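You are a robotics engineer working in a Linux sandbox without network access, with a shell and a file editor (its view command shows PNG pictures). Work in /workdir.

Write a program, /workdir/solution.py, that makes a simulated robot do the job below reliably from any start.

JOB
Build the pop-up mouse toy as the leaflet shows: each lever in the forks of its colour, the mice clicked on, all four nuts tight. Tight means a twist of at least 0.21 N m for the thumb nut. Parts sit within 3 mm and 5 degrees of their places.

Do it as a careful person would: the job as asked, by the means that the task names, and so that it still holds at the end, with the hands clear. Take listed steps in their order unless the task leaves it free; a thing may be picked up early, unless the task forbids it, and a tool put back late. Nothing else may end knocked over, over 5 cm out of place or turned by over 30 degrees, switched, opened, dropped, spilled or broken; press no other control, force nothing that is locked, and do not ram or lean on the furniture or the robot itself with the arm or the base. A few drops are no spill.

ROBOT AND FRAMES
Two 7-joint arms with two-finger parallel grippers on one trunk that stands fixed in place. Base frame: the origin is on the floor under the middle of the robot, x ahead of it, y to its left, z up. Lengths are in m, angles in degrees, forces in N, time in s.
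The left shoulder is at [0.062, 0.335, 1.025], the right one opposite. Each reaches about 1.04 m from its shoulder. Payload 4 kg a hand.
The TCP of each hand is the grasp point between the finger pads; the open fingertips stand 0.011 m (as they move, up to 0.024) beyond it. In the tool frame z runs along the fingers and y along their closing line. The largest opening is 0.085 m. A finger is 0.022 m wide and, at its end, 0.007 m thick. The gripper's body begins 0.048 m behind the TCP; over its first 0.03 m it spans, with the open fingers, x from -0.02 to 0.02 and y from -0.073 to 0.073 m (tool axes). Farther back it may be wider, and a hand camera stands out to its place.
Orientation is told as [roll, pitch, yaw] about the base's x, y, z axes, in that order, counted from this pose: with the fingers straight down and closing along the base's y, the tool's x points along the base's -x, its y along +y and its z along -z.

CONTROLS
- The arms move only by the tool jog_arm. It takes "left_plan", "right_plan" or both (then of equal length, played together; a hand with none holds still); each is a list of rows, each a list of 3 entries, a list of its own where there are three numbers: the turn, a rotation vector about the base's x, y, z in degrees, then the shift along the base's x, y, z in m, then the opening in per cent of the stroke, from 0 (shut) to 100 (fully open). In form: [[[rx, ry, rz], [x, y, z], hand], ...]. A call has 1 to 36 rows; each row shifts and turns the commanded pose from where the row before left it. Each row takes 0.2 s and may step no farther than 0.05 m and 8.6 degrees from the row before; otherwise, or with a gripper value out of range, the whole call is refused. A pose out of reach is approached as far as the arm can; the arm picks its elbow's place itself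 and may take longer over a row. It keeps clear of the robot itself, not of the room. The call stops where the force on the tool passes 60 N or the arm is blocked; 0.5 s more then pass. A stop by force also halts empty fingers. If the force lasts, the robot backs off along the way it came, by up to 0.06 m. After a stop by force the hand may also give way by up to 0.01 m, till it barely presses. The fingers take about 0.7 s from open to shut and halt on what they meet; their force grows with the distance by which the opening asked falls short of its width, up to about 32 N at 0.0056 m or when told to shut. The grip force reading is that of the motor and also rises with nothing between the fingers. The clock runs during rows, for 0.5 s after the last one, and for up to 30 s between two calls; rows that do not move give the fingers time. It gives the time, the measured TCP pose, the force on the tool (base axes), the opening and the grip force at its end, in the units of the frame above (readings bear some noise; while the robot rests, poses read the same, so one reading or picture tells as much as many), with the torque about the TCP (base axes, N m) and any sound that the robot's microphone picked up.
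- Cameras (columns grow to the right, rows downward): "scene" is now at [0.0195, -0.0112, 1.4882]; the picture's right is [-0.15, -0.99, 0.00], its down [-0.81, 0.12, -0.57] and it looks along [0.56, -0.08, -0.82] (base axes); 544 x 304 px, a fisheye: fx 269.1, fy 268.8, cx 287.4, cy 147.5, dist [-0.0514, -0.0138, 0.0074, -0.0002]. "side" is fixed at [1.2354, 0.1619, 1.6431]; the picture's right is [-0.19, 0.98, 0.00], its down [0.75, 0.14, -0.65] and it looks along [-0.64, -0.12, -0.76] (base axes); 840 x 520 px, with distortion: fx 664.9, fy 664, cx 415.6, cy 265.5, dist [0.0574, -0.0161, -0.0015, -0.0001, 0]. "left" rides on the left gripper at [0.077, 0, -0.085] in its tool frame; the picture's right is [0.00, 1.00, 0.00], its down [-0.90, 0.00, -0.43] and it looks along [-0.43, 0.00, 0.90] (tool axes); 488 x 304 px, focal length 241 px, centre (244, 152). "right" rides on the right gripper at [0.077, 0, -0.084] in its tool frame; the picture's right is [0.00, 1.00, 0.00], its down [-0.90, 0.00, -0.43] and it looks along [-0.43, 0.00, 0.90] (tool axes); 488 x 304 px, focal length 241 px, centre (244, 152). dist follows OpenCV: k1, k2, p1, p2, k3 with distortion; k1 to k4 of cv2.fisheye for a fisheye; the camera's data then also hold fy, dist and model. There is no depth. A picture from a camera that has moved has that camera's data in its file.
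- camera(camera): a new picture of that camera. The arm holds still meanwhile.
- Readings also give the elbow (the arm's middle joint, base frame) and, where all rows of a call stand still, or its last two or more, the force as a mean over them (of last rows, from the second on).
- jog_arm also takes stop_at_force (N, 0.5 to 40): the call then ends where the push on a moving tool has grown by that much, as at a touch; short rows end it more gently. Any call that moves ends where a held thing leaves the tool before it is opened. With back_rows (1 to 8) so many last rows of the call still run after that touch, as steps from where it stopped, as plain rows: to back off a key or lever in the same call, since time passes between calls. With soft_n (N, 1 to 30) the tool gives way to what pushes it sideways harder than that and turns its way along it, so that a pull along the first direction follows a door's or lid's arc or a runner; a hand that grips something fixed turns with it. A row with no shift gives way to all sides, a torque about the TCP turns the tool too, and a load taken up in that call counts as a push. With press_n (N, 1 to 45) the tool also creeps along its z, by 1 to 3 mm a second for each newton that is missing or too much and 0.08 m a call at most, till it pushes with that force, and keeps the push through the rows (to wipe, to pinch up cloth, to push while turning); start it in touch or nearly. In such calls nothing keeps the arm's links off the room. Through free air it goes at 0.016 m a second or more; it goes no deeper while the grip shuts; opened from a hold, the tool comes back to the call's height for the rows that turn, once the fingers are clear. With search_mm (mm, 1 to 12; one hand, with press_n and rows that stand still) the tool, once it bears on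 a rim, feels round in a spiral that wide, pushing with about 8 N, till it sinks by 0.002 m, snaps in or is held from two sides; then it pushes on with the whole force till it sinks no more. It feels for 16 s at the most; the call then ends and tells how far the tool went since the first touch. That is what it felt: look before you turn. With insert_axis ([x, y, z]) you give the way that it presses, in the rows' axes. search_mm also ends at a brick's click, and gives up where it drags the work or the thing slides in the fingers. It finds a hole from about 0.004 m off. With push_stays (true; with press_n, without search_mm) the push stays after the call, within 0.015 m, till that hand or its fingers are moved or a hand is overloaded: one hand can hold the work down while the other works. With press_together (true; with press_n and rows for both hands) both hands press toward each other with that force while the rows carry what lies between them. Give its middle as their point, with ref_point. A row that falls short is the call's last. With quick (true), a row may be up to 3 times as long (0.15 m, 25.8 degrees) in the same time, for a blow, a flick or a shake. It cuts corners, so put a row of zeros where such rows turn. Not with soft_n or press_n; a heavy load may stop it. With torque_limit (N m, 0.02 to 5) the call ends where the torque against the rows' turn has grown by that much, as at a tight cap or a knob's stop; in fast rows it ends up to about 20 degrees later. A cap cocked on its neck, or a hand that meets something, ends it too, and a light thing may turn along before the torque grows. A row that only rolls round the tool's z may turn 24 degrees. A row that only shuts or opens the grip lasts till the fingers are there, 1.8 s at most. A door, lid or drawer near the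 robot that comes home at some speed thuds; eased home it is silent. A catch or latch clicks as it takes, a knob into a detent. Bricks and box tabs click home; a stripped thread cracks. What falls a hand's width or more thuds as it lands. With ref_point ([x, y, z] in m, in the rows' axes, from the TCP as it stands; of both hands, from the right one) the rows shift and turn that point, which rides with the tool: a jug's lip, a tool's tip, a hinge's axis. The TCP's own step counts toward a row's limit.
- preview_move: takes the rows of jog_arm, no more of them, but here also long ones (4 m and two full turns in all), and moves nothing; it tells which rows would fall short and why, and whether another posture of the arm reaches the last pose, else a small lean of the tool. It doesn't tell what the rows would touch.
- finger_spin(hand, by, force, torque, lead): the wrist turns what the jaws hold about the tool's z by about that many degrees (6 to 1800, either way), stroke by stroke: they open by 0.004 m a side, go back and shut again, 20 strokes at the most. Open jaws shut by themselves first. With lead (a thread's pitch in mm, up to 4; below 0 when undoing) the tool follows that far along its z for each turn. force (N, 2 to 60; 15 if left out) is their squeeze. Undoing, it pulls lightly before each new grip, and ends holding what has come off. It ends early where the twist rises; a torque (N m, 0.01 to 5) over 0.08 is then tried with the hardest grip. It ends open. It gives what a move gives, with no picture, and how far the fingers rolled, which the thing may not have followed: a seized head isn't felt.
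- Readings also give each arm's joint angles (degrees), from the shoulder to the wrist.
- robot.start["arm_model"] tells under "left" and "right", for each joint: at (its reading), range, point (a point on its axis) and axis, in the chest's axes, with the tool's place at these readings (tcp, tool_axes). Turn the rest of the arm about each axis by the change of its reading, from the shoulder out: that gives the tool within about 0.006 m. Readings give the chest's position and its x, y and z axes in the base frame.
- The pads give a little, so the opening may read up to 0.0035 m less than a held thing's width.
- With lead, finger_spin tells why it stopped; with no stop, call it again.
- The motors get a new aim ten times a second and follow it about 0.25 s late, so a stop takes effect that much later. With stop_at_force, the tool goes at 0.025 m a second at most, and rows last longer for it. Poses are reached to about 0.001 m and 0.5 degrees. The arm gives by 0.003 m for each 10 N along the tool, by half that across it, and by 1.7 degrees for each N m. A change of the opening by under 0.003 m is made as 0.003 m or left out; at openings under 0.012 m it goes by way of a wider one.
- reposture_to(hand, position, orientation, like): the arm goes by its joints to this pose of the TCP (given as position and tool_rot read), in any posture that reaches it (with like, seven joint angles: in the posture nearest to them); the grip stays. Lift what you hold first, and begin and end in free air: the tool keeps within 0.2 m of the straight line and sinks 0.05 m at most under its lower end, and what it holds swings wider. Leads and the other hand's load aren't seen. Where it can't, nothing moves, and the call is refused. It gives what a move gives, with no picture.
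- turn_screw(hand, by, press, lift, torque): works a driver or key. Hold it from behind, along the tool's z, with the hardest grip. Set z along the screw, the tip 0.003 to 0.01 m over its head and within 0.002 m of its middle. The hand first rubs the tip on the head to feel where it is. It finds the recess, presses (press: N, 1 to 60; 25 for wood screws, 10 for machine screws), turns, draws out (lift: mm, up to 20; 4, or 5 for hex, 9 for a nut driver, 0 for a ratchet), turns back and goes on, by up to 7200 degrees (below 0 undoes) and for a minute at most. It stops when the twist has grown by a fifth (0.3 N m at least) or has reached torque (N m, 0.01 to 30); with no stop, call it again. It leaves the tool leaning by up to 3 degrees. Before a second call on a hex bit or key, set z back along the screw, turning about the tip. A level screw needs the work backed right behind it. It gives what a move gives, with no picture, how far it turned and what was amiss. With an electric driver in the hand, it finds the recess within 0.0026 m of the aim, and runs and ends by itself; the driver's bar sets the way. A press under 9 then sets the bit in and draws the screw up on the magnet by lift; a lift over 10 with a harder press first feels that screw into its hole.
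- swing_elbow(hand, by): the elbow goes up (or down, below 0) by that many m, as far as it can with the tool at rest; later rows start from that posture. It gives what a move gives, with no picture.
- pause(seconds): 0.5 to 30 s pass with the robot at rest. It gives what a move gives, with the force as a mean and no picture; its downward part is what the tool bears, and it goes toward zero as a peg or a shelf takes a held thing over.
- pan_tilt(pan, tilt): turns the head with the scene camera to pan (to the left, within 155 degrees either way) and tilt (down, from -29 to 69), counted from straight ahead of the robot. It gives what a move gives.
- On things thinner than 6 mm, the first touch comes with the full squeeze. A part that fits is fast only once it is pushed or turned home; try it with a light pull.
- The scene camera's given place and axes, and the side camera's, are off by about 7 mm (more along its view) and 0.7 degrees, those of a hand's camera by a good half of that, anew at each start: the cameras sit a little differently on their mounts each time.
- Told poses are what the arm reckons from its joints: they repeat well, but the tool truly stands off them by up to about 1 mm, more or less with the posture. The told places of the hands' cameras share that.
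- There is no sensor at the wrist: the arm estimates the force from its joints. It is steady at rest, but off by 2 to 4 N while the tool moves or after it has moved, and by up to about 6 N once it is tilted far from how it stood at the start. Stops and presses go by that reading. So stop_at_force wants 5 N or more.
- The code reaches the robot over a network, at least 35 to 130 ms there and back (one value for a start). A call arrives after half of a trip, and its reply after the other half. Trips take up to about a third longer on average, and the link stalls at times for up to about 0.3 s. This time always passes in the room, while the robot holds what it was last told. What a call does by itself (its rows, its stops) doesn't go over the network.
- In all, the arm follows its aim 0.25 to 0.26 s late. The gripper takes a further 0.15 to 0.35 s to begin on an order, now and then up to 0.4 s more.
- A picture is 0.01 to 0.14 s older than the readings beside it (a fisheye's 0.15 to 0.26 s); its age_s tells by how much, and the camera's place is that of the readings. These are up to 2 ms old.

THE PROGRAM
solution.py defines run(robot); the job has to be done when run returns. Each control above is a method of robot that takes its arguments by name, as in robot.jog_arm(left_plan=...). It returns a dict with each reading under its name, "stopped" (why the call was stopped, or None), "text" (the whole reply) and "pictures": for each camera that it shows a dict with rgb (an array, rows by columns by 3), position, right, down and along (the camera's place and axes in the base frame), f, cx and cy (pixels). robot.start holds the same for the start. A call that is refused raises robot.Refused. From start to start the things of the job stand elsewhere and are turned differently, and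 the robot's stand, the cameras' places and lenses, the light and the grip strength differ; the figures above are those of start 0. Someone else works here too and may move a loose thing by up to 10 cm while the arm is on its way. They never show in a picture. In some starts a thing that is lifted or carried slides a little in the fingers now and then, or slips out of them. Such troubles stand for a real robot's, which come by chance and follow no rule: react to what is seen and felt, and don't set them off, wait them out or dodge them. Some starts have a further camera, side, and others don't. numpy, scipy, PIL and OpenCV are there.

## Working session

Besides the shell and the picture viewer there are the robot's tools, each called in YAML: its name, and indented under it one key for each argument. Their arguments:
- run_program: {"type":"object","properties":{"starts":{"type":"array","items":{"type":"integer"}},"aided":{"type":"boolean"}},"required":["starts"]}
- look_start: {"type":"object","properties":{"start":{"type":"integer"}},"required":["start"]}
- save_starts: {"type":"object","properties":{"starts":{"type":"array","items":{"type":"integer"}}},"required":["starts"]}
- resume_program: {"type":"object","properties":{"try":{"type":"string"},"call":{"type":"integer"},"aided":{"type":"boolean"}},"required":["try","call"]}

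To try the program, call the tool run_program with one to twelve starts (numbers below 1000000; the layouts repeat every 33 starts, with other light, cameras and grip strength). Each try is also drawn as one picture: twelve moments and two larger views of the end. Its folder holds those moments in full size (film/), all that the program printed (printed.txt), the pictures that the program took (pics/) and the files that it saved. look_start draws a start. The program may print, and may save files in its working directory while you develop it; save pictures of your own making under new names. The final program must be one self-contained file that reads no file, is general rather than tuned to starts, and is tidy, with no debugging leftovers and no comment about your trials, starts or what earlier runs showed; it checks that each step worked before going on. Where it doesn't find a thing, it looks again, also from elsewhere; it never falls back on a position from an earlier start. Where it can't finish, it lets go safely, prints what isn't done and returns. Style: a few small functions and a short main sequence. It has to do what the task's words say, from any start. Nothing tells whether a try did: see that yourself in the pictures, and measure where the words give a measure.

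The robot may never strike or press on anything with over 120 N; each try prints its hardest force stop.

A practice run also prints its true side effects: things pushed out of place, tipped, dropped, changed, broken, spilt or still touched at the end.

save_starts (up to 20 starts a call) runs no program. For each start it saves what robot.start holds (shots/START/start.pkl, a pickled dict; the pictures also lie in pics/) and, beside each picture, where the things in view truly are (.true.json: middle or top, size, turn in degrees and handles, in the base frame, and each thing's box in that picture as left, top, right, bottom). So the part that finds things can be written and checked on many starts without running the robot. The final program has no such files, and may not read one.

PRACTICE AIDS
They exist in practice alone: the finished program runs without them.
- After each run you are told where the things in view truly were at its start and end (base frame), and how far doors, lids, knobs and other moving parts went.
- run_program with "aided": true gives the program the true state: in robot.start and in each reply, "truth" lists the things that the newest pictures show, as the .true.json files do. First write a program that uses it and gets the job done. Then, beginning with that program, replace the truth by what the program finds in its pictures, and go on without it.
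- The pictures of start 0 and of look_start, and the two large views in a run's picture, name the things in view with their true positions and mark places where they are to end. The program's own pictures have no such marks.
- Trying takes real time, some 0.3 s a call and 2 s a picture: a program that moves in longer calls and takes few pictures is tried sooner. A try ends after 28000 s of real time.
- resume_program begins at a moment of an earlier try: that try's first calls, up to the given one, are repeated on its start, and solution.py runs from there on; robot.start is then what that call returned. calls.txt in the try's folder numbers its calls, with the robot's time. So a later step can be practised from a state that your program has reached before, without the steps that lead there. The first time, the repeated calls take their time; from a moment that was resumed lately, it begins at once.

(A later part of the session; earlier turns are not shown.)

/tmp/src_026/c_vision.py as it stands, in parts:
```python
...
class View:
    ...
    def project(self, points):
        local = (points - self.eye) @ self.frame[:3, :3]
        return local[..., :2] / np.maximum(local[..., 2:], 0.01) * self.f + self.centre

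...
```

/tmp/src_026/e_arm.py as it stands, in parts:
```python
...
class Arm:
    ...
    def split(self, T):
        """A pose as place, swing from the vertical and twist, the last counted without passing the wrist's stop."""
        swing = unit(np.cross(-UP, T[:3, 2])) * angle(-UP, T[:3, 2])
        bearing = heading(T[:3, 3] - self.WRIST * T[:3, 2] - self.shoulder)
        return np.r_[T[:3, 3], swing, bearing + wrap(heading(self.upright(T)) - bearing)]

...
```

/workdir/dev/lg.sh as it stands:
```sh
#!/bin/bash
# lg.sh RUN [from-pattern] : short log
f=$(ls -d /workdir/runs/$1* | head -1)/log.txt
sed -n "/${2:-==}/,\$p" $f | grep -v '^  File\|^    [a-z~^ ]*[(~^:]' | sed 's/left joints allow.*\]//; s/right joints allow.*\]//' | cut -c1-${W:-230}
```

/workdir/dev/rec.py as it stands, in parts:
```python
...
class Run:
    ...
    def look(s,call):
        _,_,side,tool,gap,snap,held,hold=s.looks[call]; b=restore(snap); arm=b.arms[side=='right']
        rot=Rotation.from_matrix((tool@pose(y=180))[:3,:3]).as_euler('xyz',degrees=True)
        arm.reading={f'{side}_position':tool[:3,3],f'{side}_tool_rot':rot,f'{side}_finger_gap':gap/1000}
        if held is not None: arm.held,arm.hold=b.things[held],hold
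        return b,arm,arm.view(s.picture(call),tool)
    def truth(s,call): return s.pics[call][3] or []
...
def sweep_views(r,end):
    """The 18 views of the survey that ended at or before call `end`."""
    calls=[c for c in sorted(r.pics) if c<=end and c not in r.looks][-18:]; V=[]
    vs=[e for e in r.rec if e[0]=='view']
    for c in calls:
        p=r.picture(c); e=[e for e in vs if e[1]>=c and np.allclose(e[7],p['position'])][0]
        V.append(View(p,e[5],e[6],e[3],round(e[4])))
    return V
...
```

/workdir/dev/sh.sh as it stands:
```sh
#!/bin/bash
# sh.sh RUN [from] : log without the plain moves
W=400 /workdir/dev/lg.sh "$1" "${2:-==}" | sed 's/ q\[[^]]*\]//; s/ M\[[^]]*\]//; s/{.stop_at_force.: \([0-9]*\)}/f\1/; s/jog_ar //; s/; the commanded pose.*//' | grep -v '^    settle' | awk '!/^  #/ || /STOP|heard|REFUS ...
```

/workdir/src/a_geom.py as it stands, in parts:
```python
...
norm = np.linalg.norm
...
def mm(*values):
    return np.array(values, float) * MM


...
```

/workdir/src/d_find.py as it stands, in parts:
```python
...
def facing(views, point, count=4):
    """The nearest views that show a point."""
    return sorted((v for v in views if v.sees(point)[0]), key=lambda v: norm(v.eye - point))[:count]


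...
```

View /tmp/o.png

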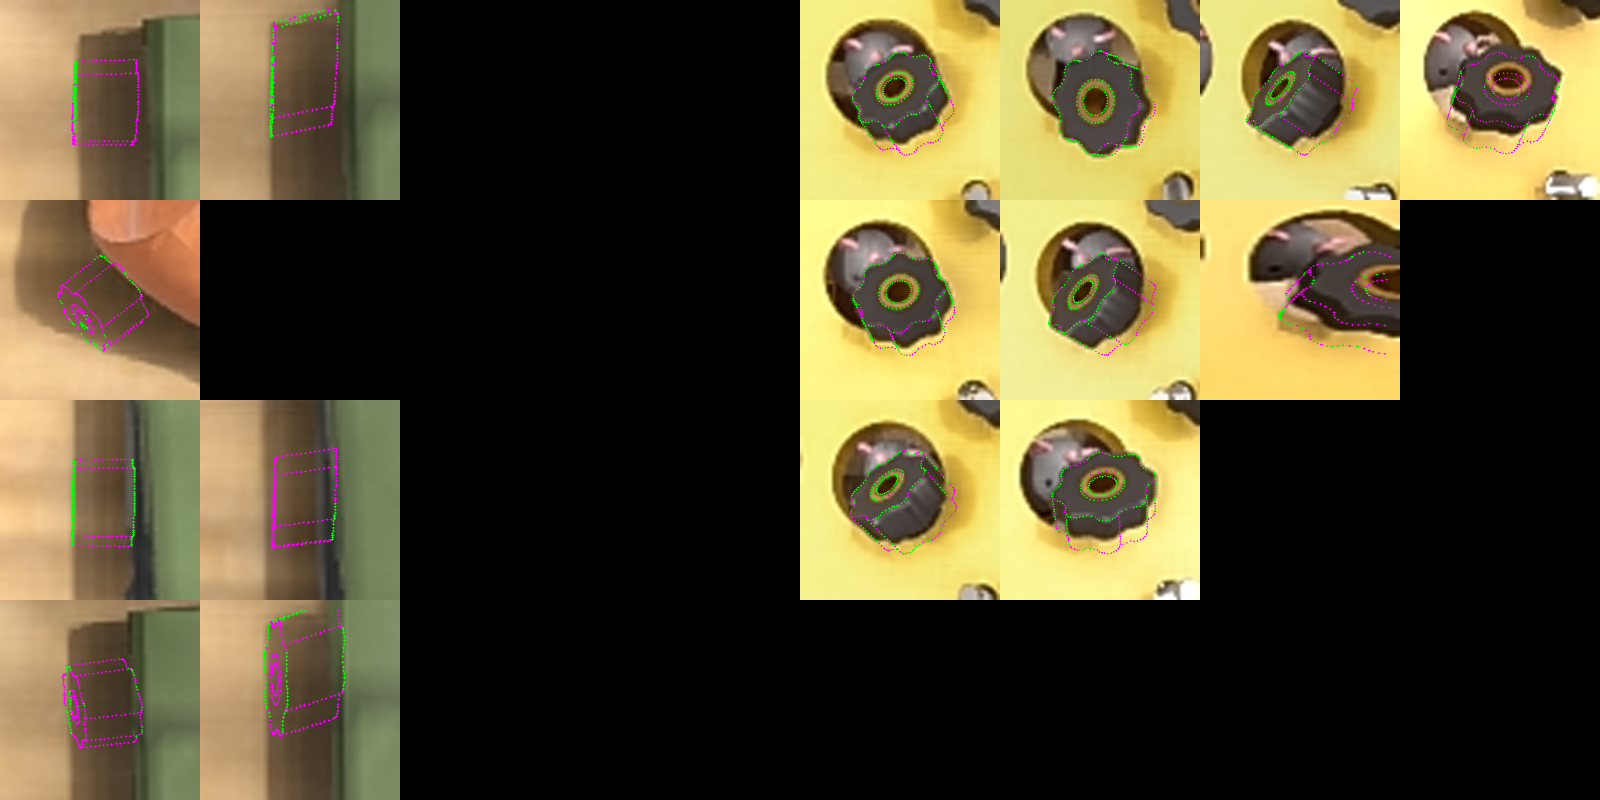

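```bash
cd /workdir/dev && export OMP_NUM_THREADS=1 OPENBLAS_NUM_THREADS=1; cat > n6.py <<'E'
from rec import *
r=Run('026_start178'); p=mm(617,-154,833); ims=[]
V=[r.look(c)[2] for c in sorted(r.looks) if 580<c<1016]+sweep_views(r,1008)+sweep_views(r,776)+sweep_views(r,728)+sweep_views(r,627)
V=facing(V,p,15)
for v in V:
    h=int(241*.028/norm(v.eye-p)); q=v.project(p[None])[0].astype(int).clip(0,[487,303])+200
    I=(255*(v.rgb[...,::-1]/255)**.6).astype(np.uint8)
    ims.append(cv2.resize(cv2.copyMakeBorder(I,200,200,200,200,0)[q[1]-h:q[1]+h,q[0]-h:q[0]+h],(320,320),interpolation=cv2.INTER_CUBIC))
ims+=[ims[0]*0]*(15-len(ims))
cv2.imwrite('/tmp/o.png',np.vstack([np.hstack(ims[i:i+5]) for i in (0,5,10)]))
E
python n6.py; grep -h -A12 '"thumb nut"' /workdir/shots/0/pics/*side*.true.json | head -40 | tr -d ' \n' | cut -c1-600
```

```text
{"time_s":0.0,"things":[{"name":"toybase","centre":[0.7,0.004,0.795],"size":[0.24,0.138,0.09],"yaw":-87.0,"tilt":0,"foot_top_z":[0.75,0.84],"box":[296,311,463,412]},{"name":"redpaddlelever","centre":[0.704,0.283,0.78],"size":[0.034,0.142,0.032],"yaw":-90.0,"tilt":0,"foot_top_z":[0.764,0.796],"box":[555,346,579,436]},{"name":"greenpaddlelever","centre":[0.743,0.46,0.776],"size":[0.034,0.142,0.032],"yaw":-33.0,"tilt":10,"foot_top_z":[0.749,0.804],"box":[643,391,738,477]},{"name":"bluepaddlelever","centre":[0.704,0.219,0.78],"size":[0.034,0.142,0.032],"yaw":-90.0,"tilt":0,"foot_top_z":[0.764,0.79
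```

View /tmp/o.png

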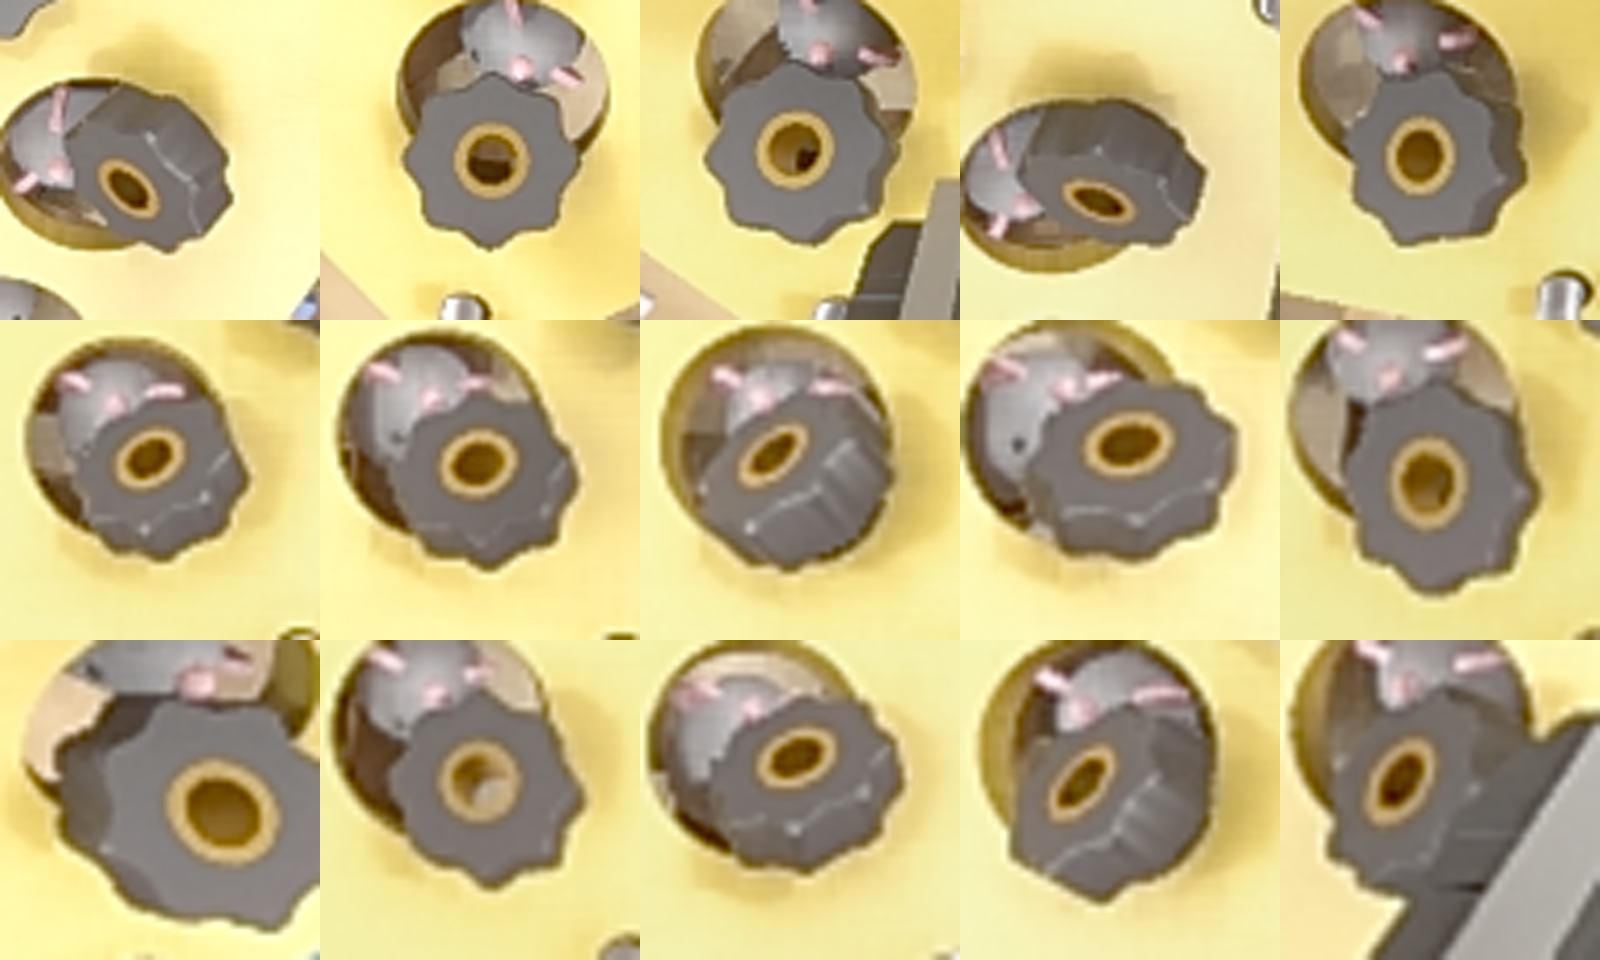

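```bash
cd /workdir/dev && export OMP_NUM_THREADS=1 OPENBLAS_NUM_THREADS=1; cat > n7.py <<'E'
from rec import *
for s in range(33):
    try: tr=truth(s)
    except Exception as e: print(s,'no'); continue
    o=[(t['centre'],t['tilt'],t['foot_top_z']) for t in tr if t['name']=='thumb nut' and t['tilt']>3]
    if o: print('layout',s,o)
for d in sorted(glob.glob('/workdir/runs/0*/rec.pkl')):
    try: r=Run(d.split('/')[-2])
    except Exception: continue
    S={}
    for c in sorted(r.pics):
        for t in r.truth(c):
            if t['name']=='thumb nut' and t['tilt']>12 and t['centre'][2]<.84: S.setdefault((tuple(t['centre']),t['tilt']),c)
    if S: print(d.split('/')[-2],S)
E
python n7.py; cd ../runs; grep -H 'see_part nut' 0*/log.txt | awk '{r=$6<0?-$6:$6; p=$7<0?-$7:$7; if (r>10||p>10) print}' | cut -c1-140
```

```text
layout 2 [([0.429, -0.208, 0.763], 6, [0.754, 0.773])]
layout 4 [([0.427, -0.096, 0.76], 19, [0.746, 0.773])]
layout 7 [([0.615, -0.178, 0.763], 5, [0.754, 0.772])]
layout 8 [([0.569, -0.34, 0.76], 27, [0.745, 0.776])]
layout 9 [([0.664, -0.107, 0.76], 24, [0.745, 0.775])]
layout 10 [([0.551, -0.542, 0.76], 21, [0.747, 0.773])]
layout 11 [([0.544, -0.492, 0.76], 22, [0.746, 0.774])]
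layout 12 [([0.633, -0.473, 0.763], 7, [0.754, 0.773])]
layout 14 [([0.475, -0.149, 0.76], 23, [0.745, 0.775])]
layout 16 [([0.608, -0.541, 0.76], 23, [0.747, 0.773])]
layout 17 [([0.532, -0.224, 0.763], 6, [0.754, 0.773])]
layout 18 [([0.453, -0.366, 0.76], 21, [0.746, 0.773])]
layout 19 [([0.493, -0.199, 0.76], 25, [0.746, 0.775])]
layout 20 [([0.504, -0.426, 0.76], 24, [0.746, 0.774])]
layout 22 [([0.815, -0.24, 0.76], 25, [0.745, 0.775])]
layout 26 [([0.481, -0.247, 0.763], 6, [0.754, 0.773])]
layout 28 [([0.565, -0.15, 0.76], 25, [0.745, 0.775])]
layout 30 [([0.552, -0.49, 0.76], 23, [0.746, 0.774])]
layout 31 [([0.552, -0.126, 0.76], 20, [0.746, 0.773])]
layout 32 [([0.558, -0.195, 0.76], 24, [0.745, 0.775])]
011_start104 {((0.652, 0.072, 0.771), 180): 330}
016_start136 {((0.427, -0.096, 0.76), 19): 8, ((0.427, -0.096, 0.76), 18): 473}
018_start140 {((0.569, -0.34, 0.76), 27): 8, ((0.57, -0.34, 0.76), 26): 59, ((0.57, -0.34, 0.76), 25): 228, ((0.57, -0.34, 0.76), 24): 346, ((0.57, -0.341, 0.76), 24): 437, ((0.569, -0.342, 0.76), 23): 559, ((0.569, -0.341, 0.76), 24): 679, ((0.568, -0.342, 0.76), 23): 799, ((0.568, -0.342, 0.76), 22): 919}
019_start152 {((0.504, -0.426, 0.76), 24): 8, ((0.504, -0.427, 0.76), 26): 538}
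019_start162 {((0.552, -0.49, 0.76), 23): 8, ((0.552, -0.49, 0.76), 24): 351}
021_start141 {((0.664, -0.107, 0.76), 24): 8, ((0.664, -0.108, 0.76), 24): 395}
021_start142 {((0.551, -0.542, 0.76), 21): 8}
021_start143 {((0.544, -0.492, 0.76), 22): 8}
021_start154 {((0.815, -0.24, 0.76), 25): 8, ((0.717, -0.087, 0.762), 180): 510, ((0.569, -0.117, 0.762), 180): 560, ((0.609, 0.003, 0.835), 180): 593}
022_start143 {((0.544, -0.492, 0.76), 22): 470, ((0.544, -0.492, 0.76), 21): 483}
023_start146 {((0.475, -0.149, 0.76), 23): 8}
023_start148 {((0.608, -0.541, 0.76), 23): 8, ((0.608, -0.541, 0.76), 22): 1203}
024_start146 {((0.475, -0.149, 0.76), 23): 261}
018_start138/log.txt:see_part nut [612.6 -187.6 765.1 -3.4 10.9 67.8] d[-0.3 -1.8 2.2][-10.5 5.0 44.8] err[-0.4 -1.6 3.1] yaw-135.2 tilt 11.
018_start139/log.txt:see_part nut [505.6 -240.7 762.0 -9.0 -19.6 26.8] d[4.6 -1.2 3.2][-14.2 -6.3 41.7] err[-176.4 115.3 0.0] yaw41.8 tilt 2
018_start139/log.txt:see_part nut [505.4 -240.6 761.6 -16.9 -8.5 70.4] d[-0.3 0.1 -0.4][-13.6 1.6 41.5] err[-176.6 115.4 -0.4] yaw85.4 tilt 
018_start140/log.txt:see_part nut [569.1 -344.2 761.9 7.9 -19.8 66.1] d[-1.4 -4.1 0.7][-2.0 1.6 0.9] err[-0.9 -3.2 1.9] yaw-138.9 tilt 21.2/
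018_start140/log.txt:see_part nut [568.7 -344.8 761.5 -7.8 -17.4 114.2] d[-2.1 -3.6 2.1][-3.7 -0.7 0.2] err[-0.3 -2.8 1.5] yaw-89.8 tilt 19.
018_start140/log.txt:see_part nut [568.5 -344.3 761.7 -8.0 -18.3 113.8] d[-2.5 -3.9 1.9][-4.6 -0.3 -0.4] err[-0.5 -3.3 1.7] yaw-90.2 tilt 19
018_start140/log.txt:see_part nut [567.8 -344.5 761.7 -8.6 -17.9 115.4] d[-2.2 -3.3 1.4][-0.4 -2.0 0.2] err[-0.2 -2.5 1.7] yaw-88.6 tilt 19.
018_start140/log.txt:see_part nut [567.4 -345.1 761.4 -16.9 7.3 -158.4] d[-2.3 -3.2 0.7][-2.4 -14.7 43.4] err[-0.6 -3.1 1.4] yaw-2.4 tilt 18
018_start140/log.txt:see_part nut [567.6 -345.3 761.3 16.2 -7.0 21.7] d[-2.3 -3.3 1.6][-4.3 -0.4 0.5] err[-0.4 -3.3 1.3] yaw177.7 tilt 17.6/
018_start140/log.txt:see_part nut [567.6 -345.0 761.6 17.6 -7.5 21.2] d[-2.0 -2.8 1.6][0.3 -3.5 0.7] err[-0.4 -3.0 1.6] yaw178.2 tilt 19.1/2
019_start152/log.txt:see_part nut [505.1 -426.6 763.3 -11.4 -27.5 40.0] d[0.8 -0.2 3.9][6.2 -7.3 -0.9] err[1.1 0.4 3.3] yaw-135.0 tilt 29.6/
019_start162/log.txt:see_part nut [553.0 -490.3 762.8 -10.3 -24.2 49.0] d[1.2 0.1 2.5][-15.2 -12.7 40.7] err[1.0 -0.3 2.8] yaw3.0 tilt 26.2/
021_start141/log.txt:see_part nut [664.7 -107.1 763.2 -25.0 12.8 26.3] d[1.4 0.7 6.6][-20.8 -2.4 0.4] err[0.7 0.9 3.2] yaw44.3 tilt 27.9/24
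021_start142/log.txt:see_part nut [551.3 -545.0 761.8 19.1 2.8 -6.1] d[-0.8 -1.4 1.8][1.1 0.1 3.2] err[0.3 -3.0 1.8] yaw90.9 tilt 19.3/21
021_start154/log.txt:see_part nut [817.0 -239.2 761.0 10.5 -10.8 109.7] d[2.6 -0.7 -1.4][19.6 -11.3 41.1] err[2.0 0.8 1.0] yaw-134.3 tilt 15
021_start154/log.txt:see_part nut [717.4 -90.5 757.1 -16.9 6.1 23.0] d[0.2 -3.5 -0.7][-20.5 6.6 44.4] err[0.4 -3.5 -4.9] yaw-1.0 tilt 18.0/1
023_start147/log.txt:see_part nut [502.8 -276.0 762.7 20.3 -13.1 -56.2] d[-1.8 0.8 2.7][-16.2 -2.6 41.4] err[-172.2 -280.0 -79.3] yaw92.8 ti
023_start147/log.txt:see_part nut [503.8 -276.7 762.7 19.2 -15.1 -56.3] d[1.1 -0.6 0.1][-2.3 -0.2 -0.4] err[-171.2 -280.7 -79.3] yaw92.7 til
023_start147/log.txt:see_part nut [502.5 -276.6 763.5 6.2 -28.7 -11.0] d[-1.3 0.1 0.8][-18.0 -4.7 40.1] err[-172.5 -280.6 -78.5] yaw138.0 ti
023_start147/log.txt:see_part nut [505.4 -286.0 763.0 -26.2 -10.3 66.3] d[0.7 0.9 3.7][0.7 -5.5 -0.6] err[-169.6 -290.0 -79.0] yaw-144.7 til
023_start147/log.txt:see_part nut [504.0 -285.3 762.7 -24.1 9.7 108.1] d[-1.4 0.7 -0.3][-20.3 3.2 41.3] err[-171.0 -289.3 -79.3] yaw-102.9 t
023_start148/log.txt:see_part nut [607.1 -541.4 761.6 17.9 0.3 4.0] d[-0.1 -1.3 4.1][-6.0 -0.2 1.2] err[-0.9 -0.4 1.6] yaw90.0 tilt 17.9/22
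023_start148/log.txt:see_part nut [610.1 -541.1 762.4 22.4 -2.9 2.2] d[2.9 0.2 0.8][4.7 -3.0 -1.8] err[2.1 -0.1 2.4] yaw88.2 tilt 22.6/22
023_start148/log.txt:see_part nut [608.8 -544.3 761.8 14.2 -13.4 48.8] d[-1.2 -3.1 -0.6][-2.9 -13.3 45.2] err[0.8 -3.3 1.8] yaw134.8 tilt 19
025_start149/log.txt:see_part nut [531.0 -224.6 765.3 -5.3 -11.6 152.1] d[-1.2 -1.7 2.1][4.4 7.4 1.5] 
025_start151/log.txt:see_part nut [493.4 -200.6 762.8 -25.0 -8.3 -12.3] d[0.9 -1.4 2.7][-1.3 0.5 -1.5] 
025_start153/log.txt:see_part nut [403.3 -358.4 762.4 -22.2 7.2 101.4] d[-1.6 -1.7 3.5][-3.6 -4.3 4.3] 
026_start159/log.txt:see_part nut [574.9 -198.7 762.7 -23.0 10.7 15.3] d[0.3 1.2 3.5][-3.4 1.0 -4.6] 
026_start160/log.txt:see_part nut [565.9 -149.8 762.7 -24.0 8.3 20.4] d[2.2 0.3 2.7][-0.1 0.0 -0.2] 
026_start160/log.txt:see_part nut [593.7 -205.9 759.2 13.1 -14.6 77.7] d[-1.6 2.5 -3.6][20.8 4.4 43.0] 
026_start160/log.txt:see_part nut [593.3 -203.5 757.1 -1.0 -22.2 123.1] d[-0.5 2.4 -2.1][10.1 -12.0 40.7] 
026_start160/log.txt:see_part nut [584.4 238.5 759.6 -12.8 -14.6 -119.9] d[12.4 6.5 -3.0][-6.2 18.2 -1.5] 
026_start163/log.txt:see_part nut [647.3 -131.2 757.5 2.9 -16.1 80.0] d[1.6 2.5 -5.0][16.0 -1.2 -1.0] 
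026_start163/log.txt:see_part nut [551.5 -125.3 762.2 -21.1 8.5 113.5] d[3.0 -1.4 3.3][0.3 -6.1 -1.2] 
026_start163/log.txt:see_part nut [628.1 -355.1 758.0 -2.9 10.3 60.8] d[1.5 -4.8 -5.0][-8.9 3.4 -0.9] 
026_start178/log.txt:see_part nut [765.7 -353.9 763.9 23.6 20.7 54.9] d[1.9 0.9 2.3][3.6 1.3 -2.5] 
026_start178/log.txt:see_part nut [618.6 -153.6 833.2 -26.2 30.3 -5.6] d[-2.3 -0.7 0.7][-15.5 29.3 -18.9] 
026_start178/log.txt:see_part nut [619.1 -153.9 835.8 -27.1 28.6 -5.7] d[0.4 -0.2 2.7][-0.9 -1.6 0.3] 
026_start179/log.txt:see_part nut [474.8 -150.4 762.4 2.5 22.5 95.6] d[1.1 -1.2 4.6][-0.1 0.5 0.1] 
```

```bash
cd /workdir/dev && export OMP_NUM_THREADS=1 OPENBLAS_NUM_THREADS=1; A=1 W=200 ./sh.sh 021_start154 | awk '/#535 /{f=1} f' | grep -E 'see_|over|finger|==|quick|misfit' | cut -c1-190 | head -30; cat > n6.py <<'E'
from rec import *
r=Run('021_start154'); ims=[]; 
c0=[c for c in sorted(r.states) if c>510][0]
L=[(c,r.look(c)) for c in sorted(r.looks) if 530<c<600]
items=[(v,mm(717,-87,762)) for v in facing(sweep_views(r,c0),mm(717,-87,762),6)]
for c,(b,a,v) in L:
    t=[t for t in r.truth(c) if t['name']=='thumb nut' and t['tilt']>150]
    if t: items.append((v,np.array(t[0]['centre']))); print(c,t[0])
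for v,p in items[:10]:
    h=int(241*.024/norm(v.eye-p)); q=v.project(p[None])[0].astype(int).clip(0,[487,303])+200
    I=(255*(v.rgb[...,::-1]/255)**.6).astype(np.uint8)
    ims.append(cv2.resize(cv2.copyMakeBorder(I,200,200,200,200,0)[q[1]-h:q[1]+h,q[0]-h:q[0]+h],(320,320),interpolation=cv2.INTER_CUBIC))
ims+=[ims[0]*0]*(10-len(ims))
cv2.imwrite('/tmp/o.png',np.vstack([np.hstack(ims[i:i+5]) for i in (0,5)]))
E
python n6.py
```

```text
550 {'name': 'thumb nut', 'centre': [0.717, -0.087, 0.762], 'size': [0.029, 0.029, 0.015], 'yaw': -66.0, 'tilt': 180, 'foot_top_z': [0.755, 0.77]}
560 {'name': 'thumb nut', 'centre': [0.569, -0.117, 0.762], 'size': [0.029, 0.029, 0.015], 'yaw': -120.0, 'tilt': 180, 'foot_top_z': [0.755, 0.77]}
566 {'name': 'thumb nut', 'centre': [0.609, 0.002, 0.874], 'size': [0.029, 0.029, 0.015], 'yaw': -59.0, 'tilt': 180, 'foot_top_z': [0.866, 0.882]}
593 {'name': 'thumb nut', 'centre': [0.609, 0.003, 0.835], 'size': [0.029, 0.029, 0.015], 'yaw': -67.0, 'tilt': 180, 'foot_top_z': [0.828, 0.843]}
```

View /tmp/o.png

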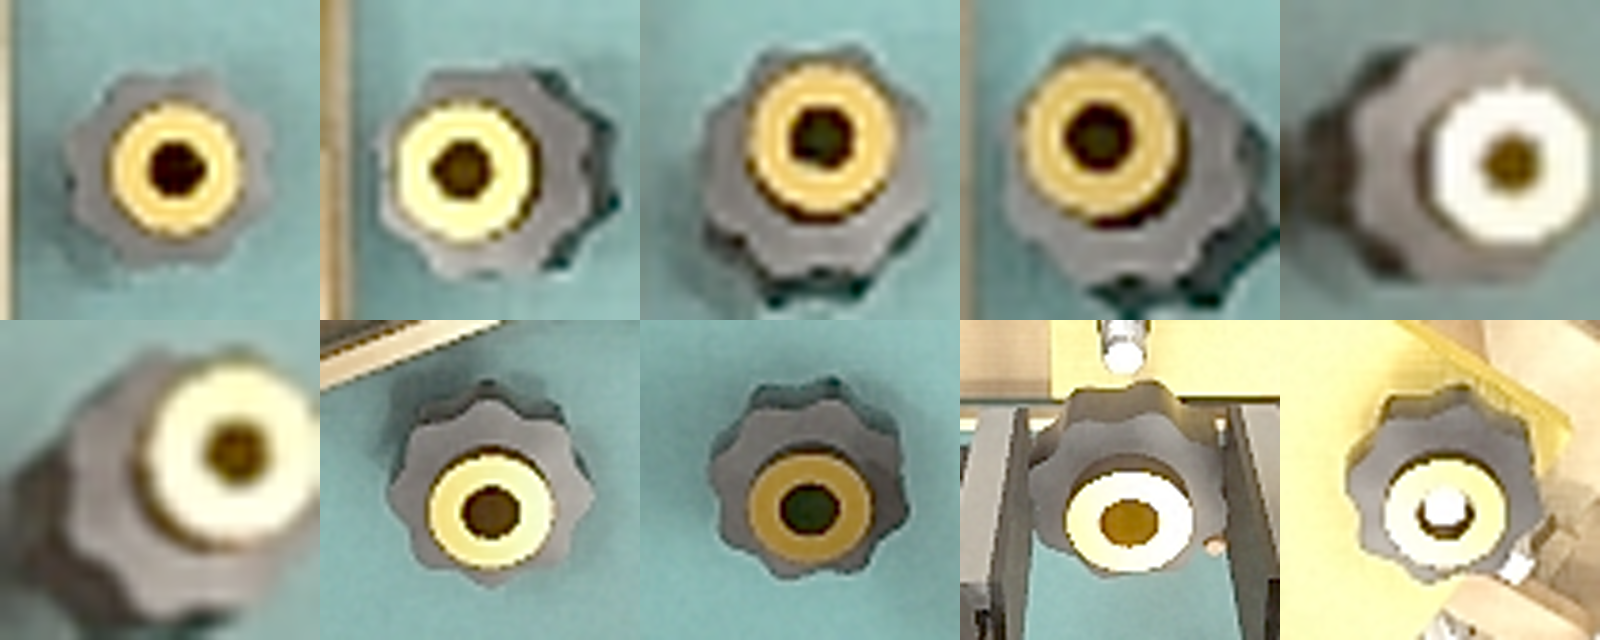

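```bash
cd /workdir; ls; wc -l src/*.py; ls runs | tail -30; cat dev/build.sh
```

```text
__pycache__
dev
log.txt
pics
runs
shots
solution.py
src
start0
  172 src/a_geom.py
  238 src/b_parts.py
  178 src/c_vision.py
  199 src/d_find.py
  197 src/e_arm.py
  281 src/f_bench.py
  458 src/g_job.py
 1723 total
018_start156
019_start137
019_start152
019_start161
019_start162
020_start161
021_start141
021_start142
021_start143
021_start144
021_start154
021_start155
022_start143
023_start145
023_start146
023_start147
023_start148
024_start146
025_start149
025_start150
025_start151
025_start153
025_start157
025_start158
026_start159
026_start160
026_start163
026_start164
026_start178
026_start179
#!/bin/bash
# build.sh [final | RUNDIR CALL] [extra.py]
cd /workdir; cat src/[a-z]_*.py > solution.py
if [ "$1" != final ]; then
  cat dev/hooks.py >> solution.py
  if [ -n "$2" ]; then python -c "
import pickle,base64,sys
rec,sts=pickle.load(open('$1/rec.pkl','rb')); lk={e[1]:e for e in rec if e[0]=='look'}
st=(*sts[$2],None) if $2 in sts else (lk[$2][5],None,(lk[$2][2],lk[$2][3],lk[$2][4],lk[$2][6],lk[$2][7]))
print('RESUME=',base64.b64encode(pickle.dumps(st)))" >> solution.py; else echo 'RESUME=None' >> solution.py; fi
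  [ -n "$3" ] && cat $3 >> solution.py
fi
python -m py_compile solution.py && wc -l solution.py
```

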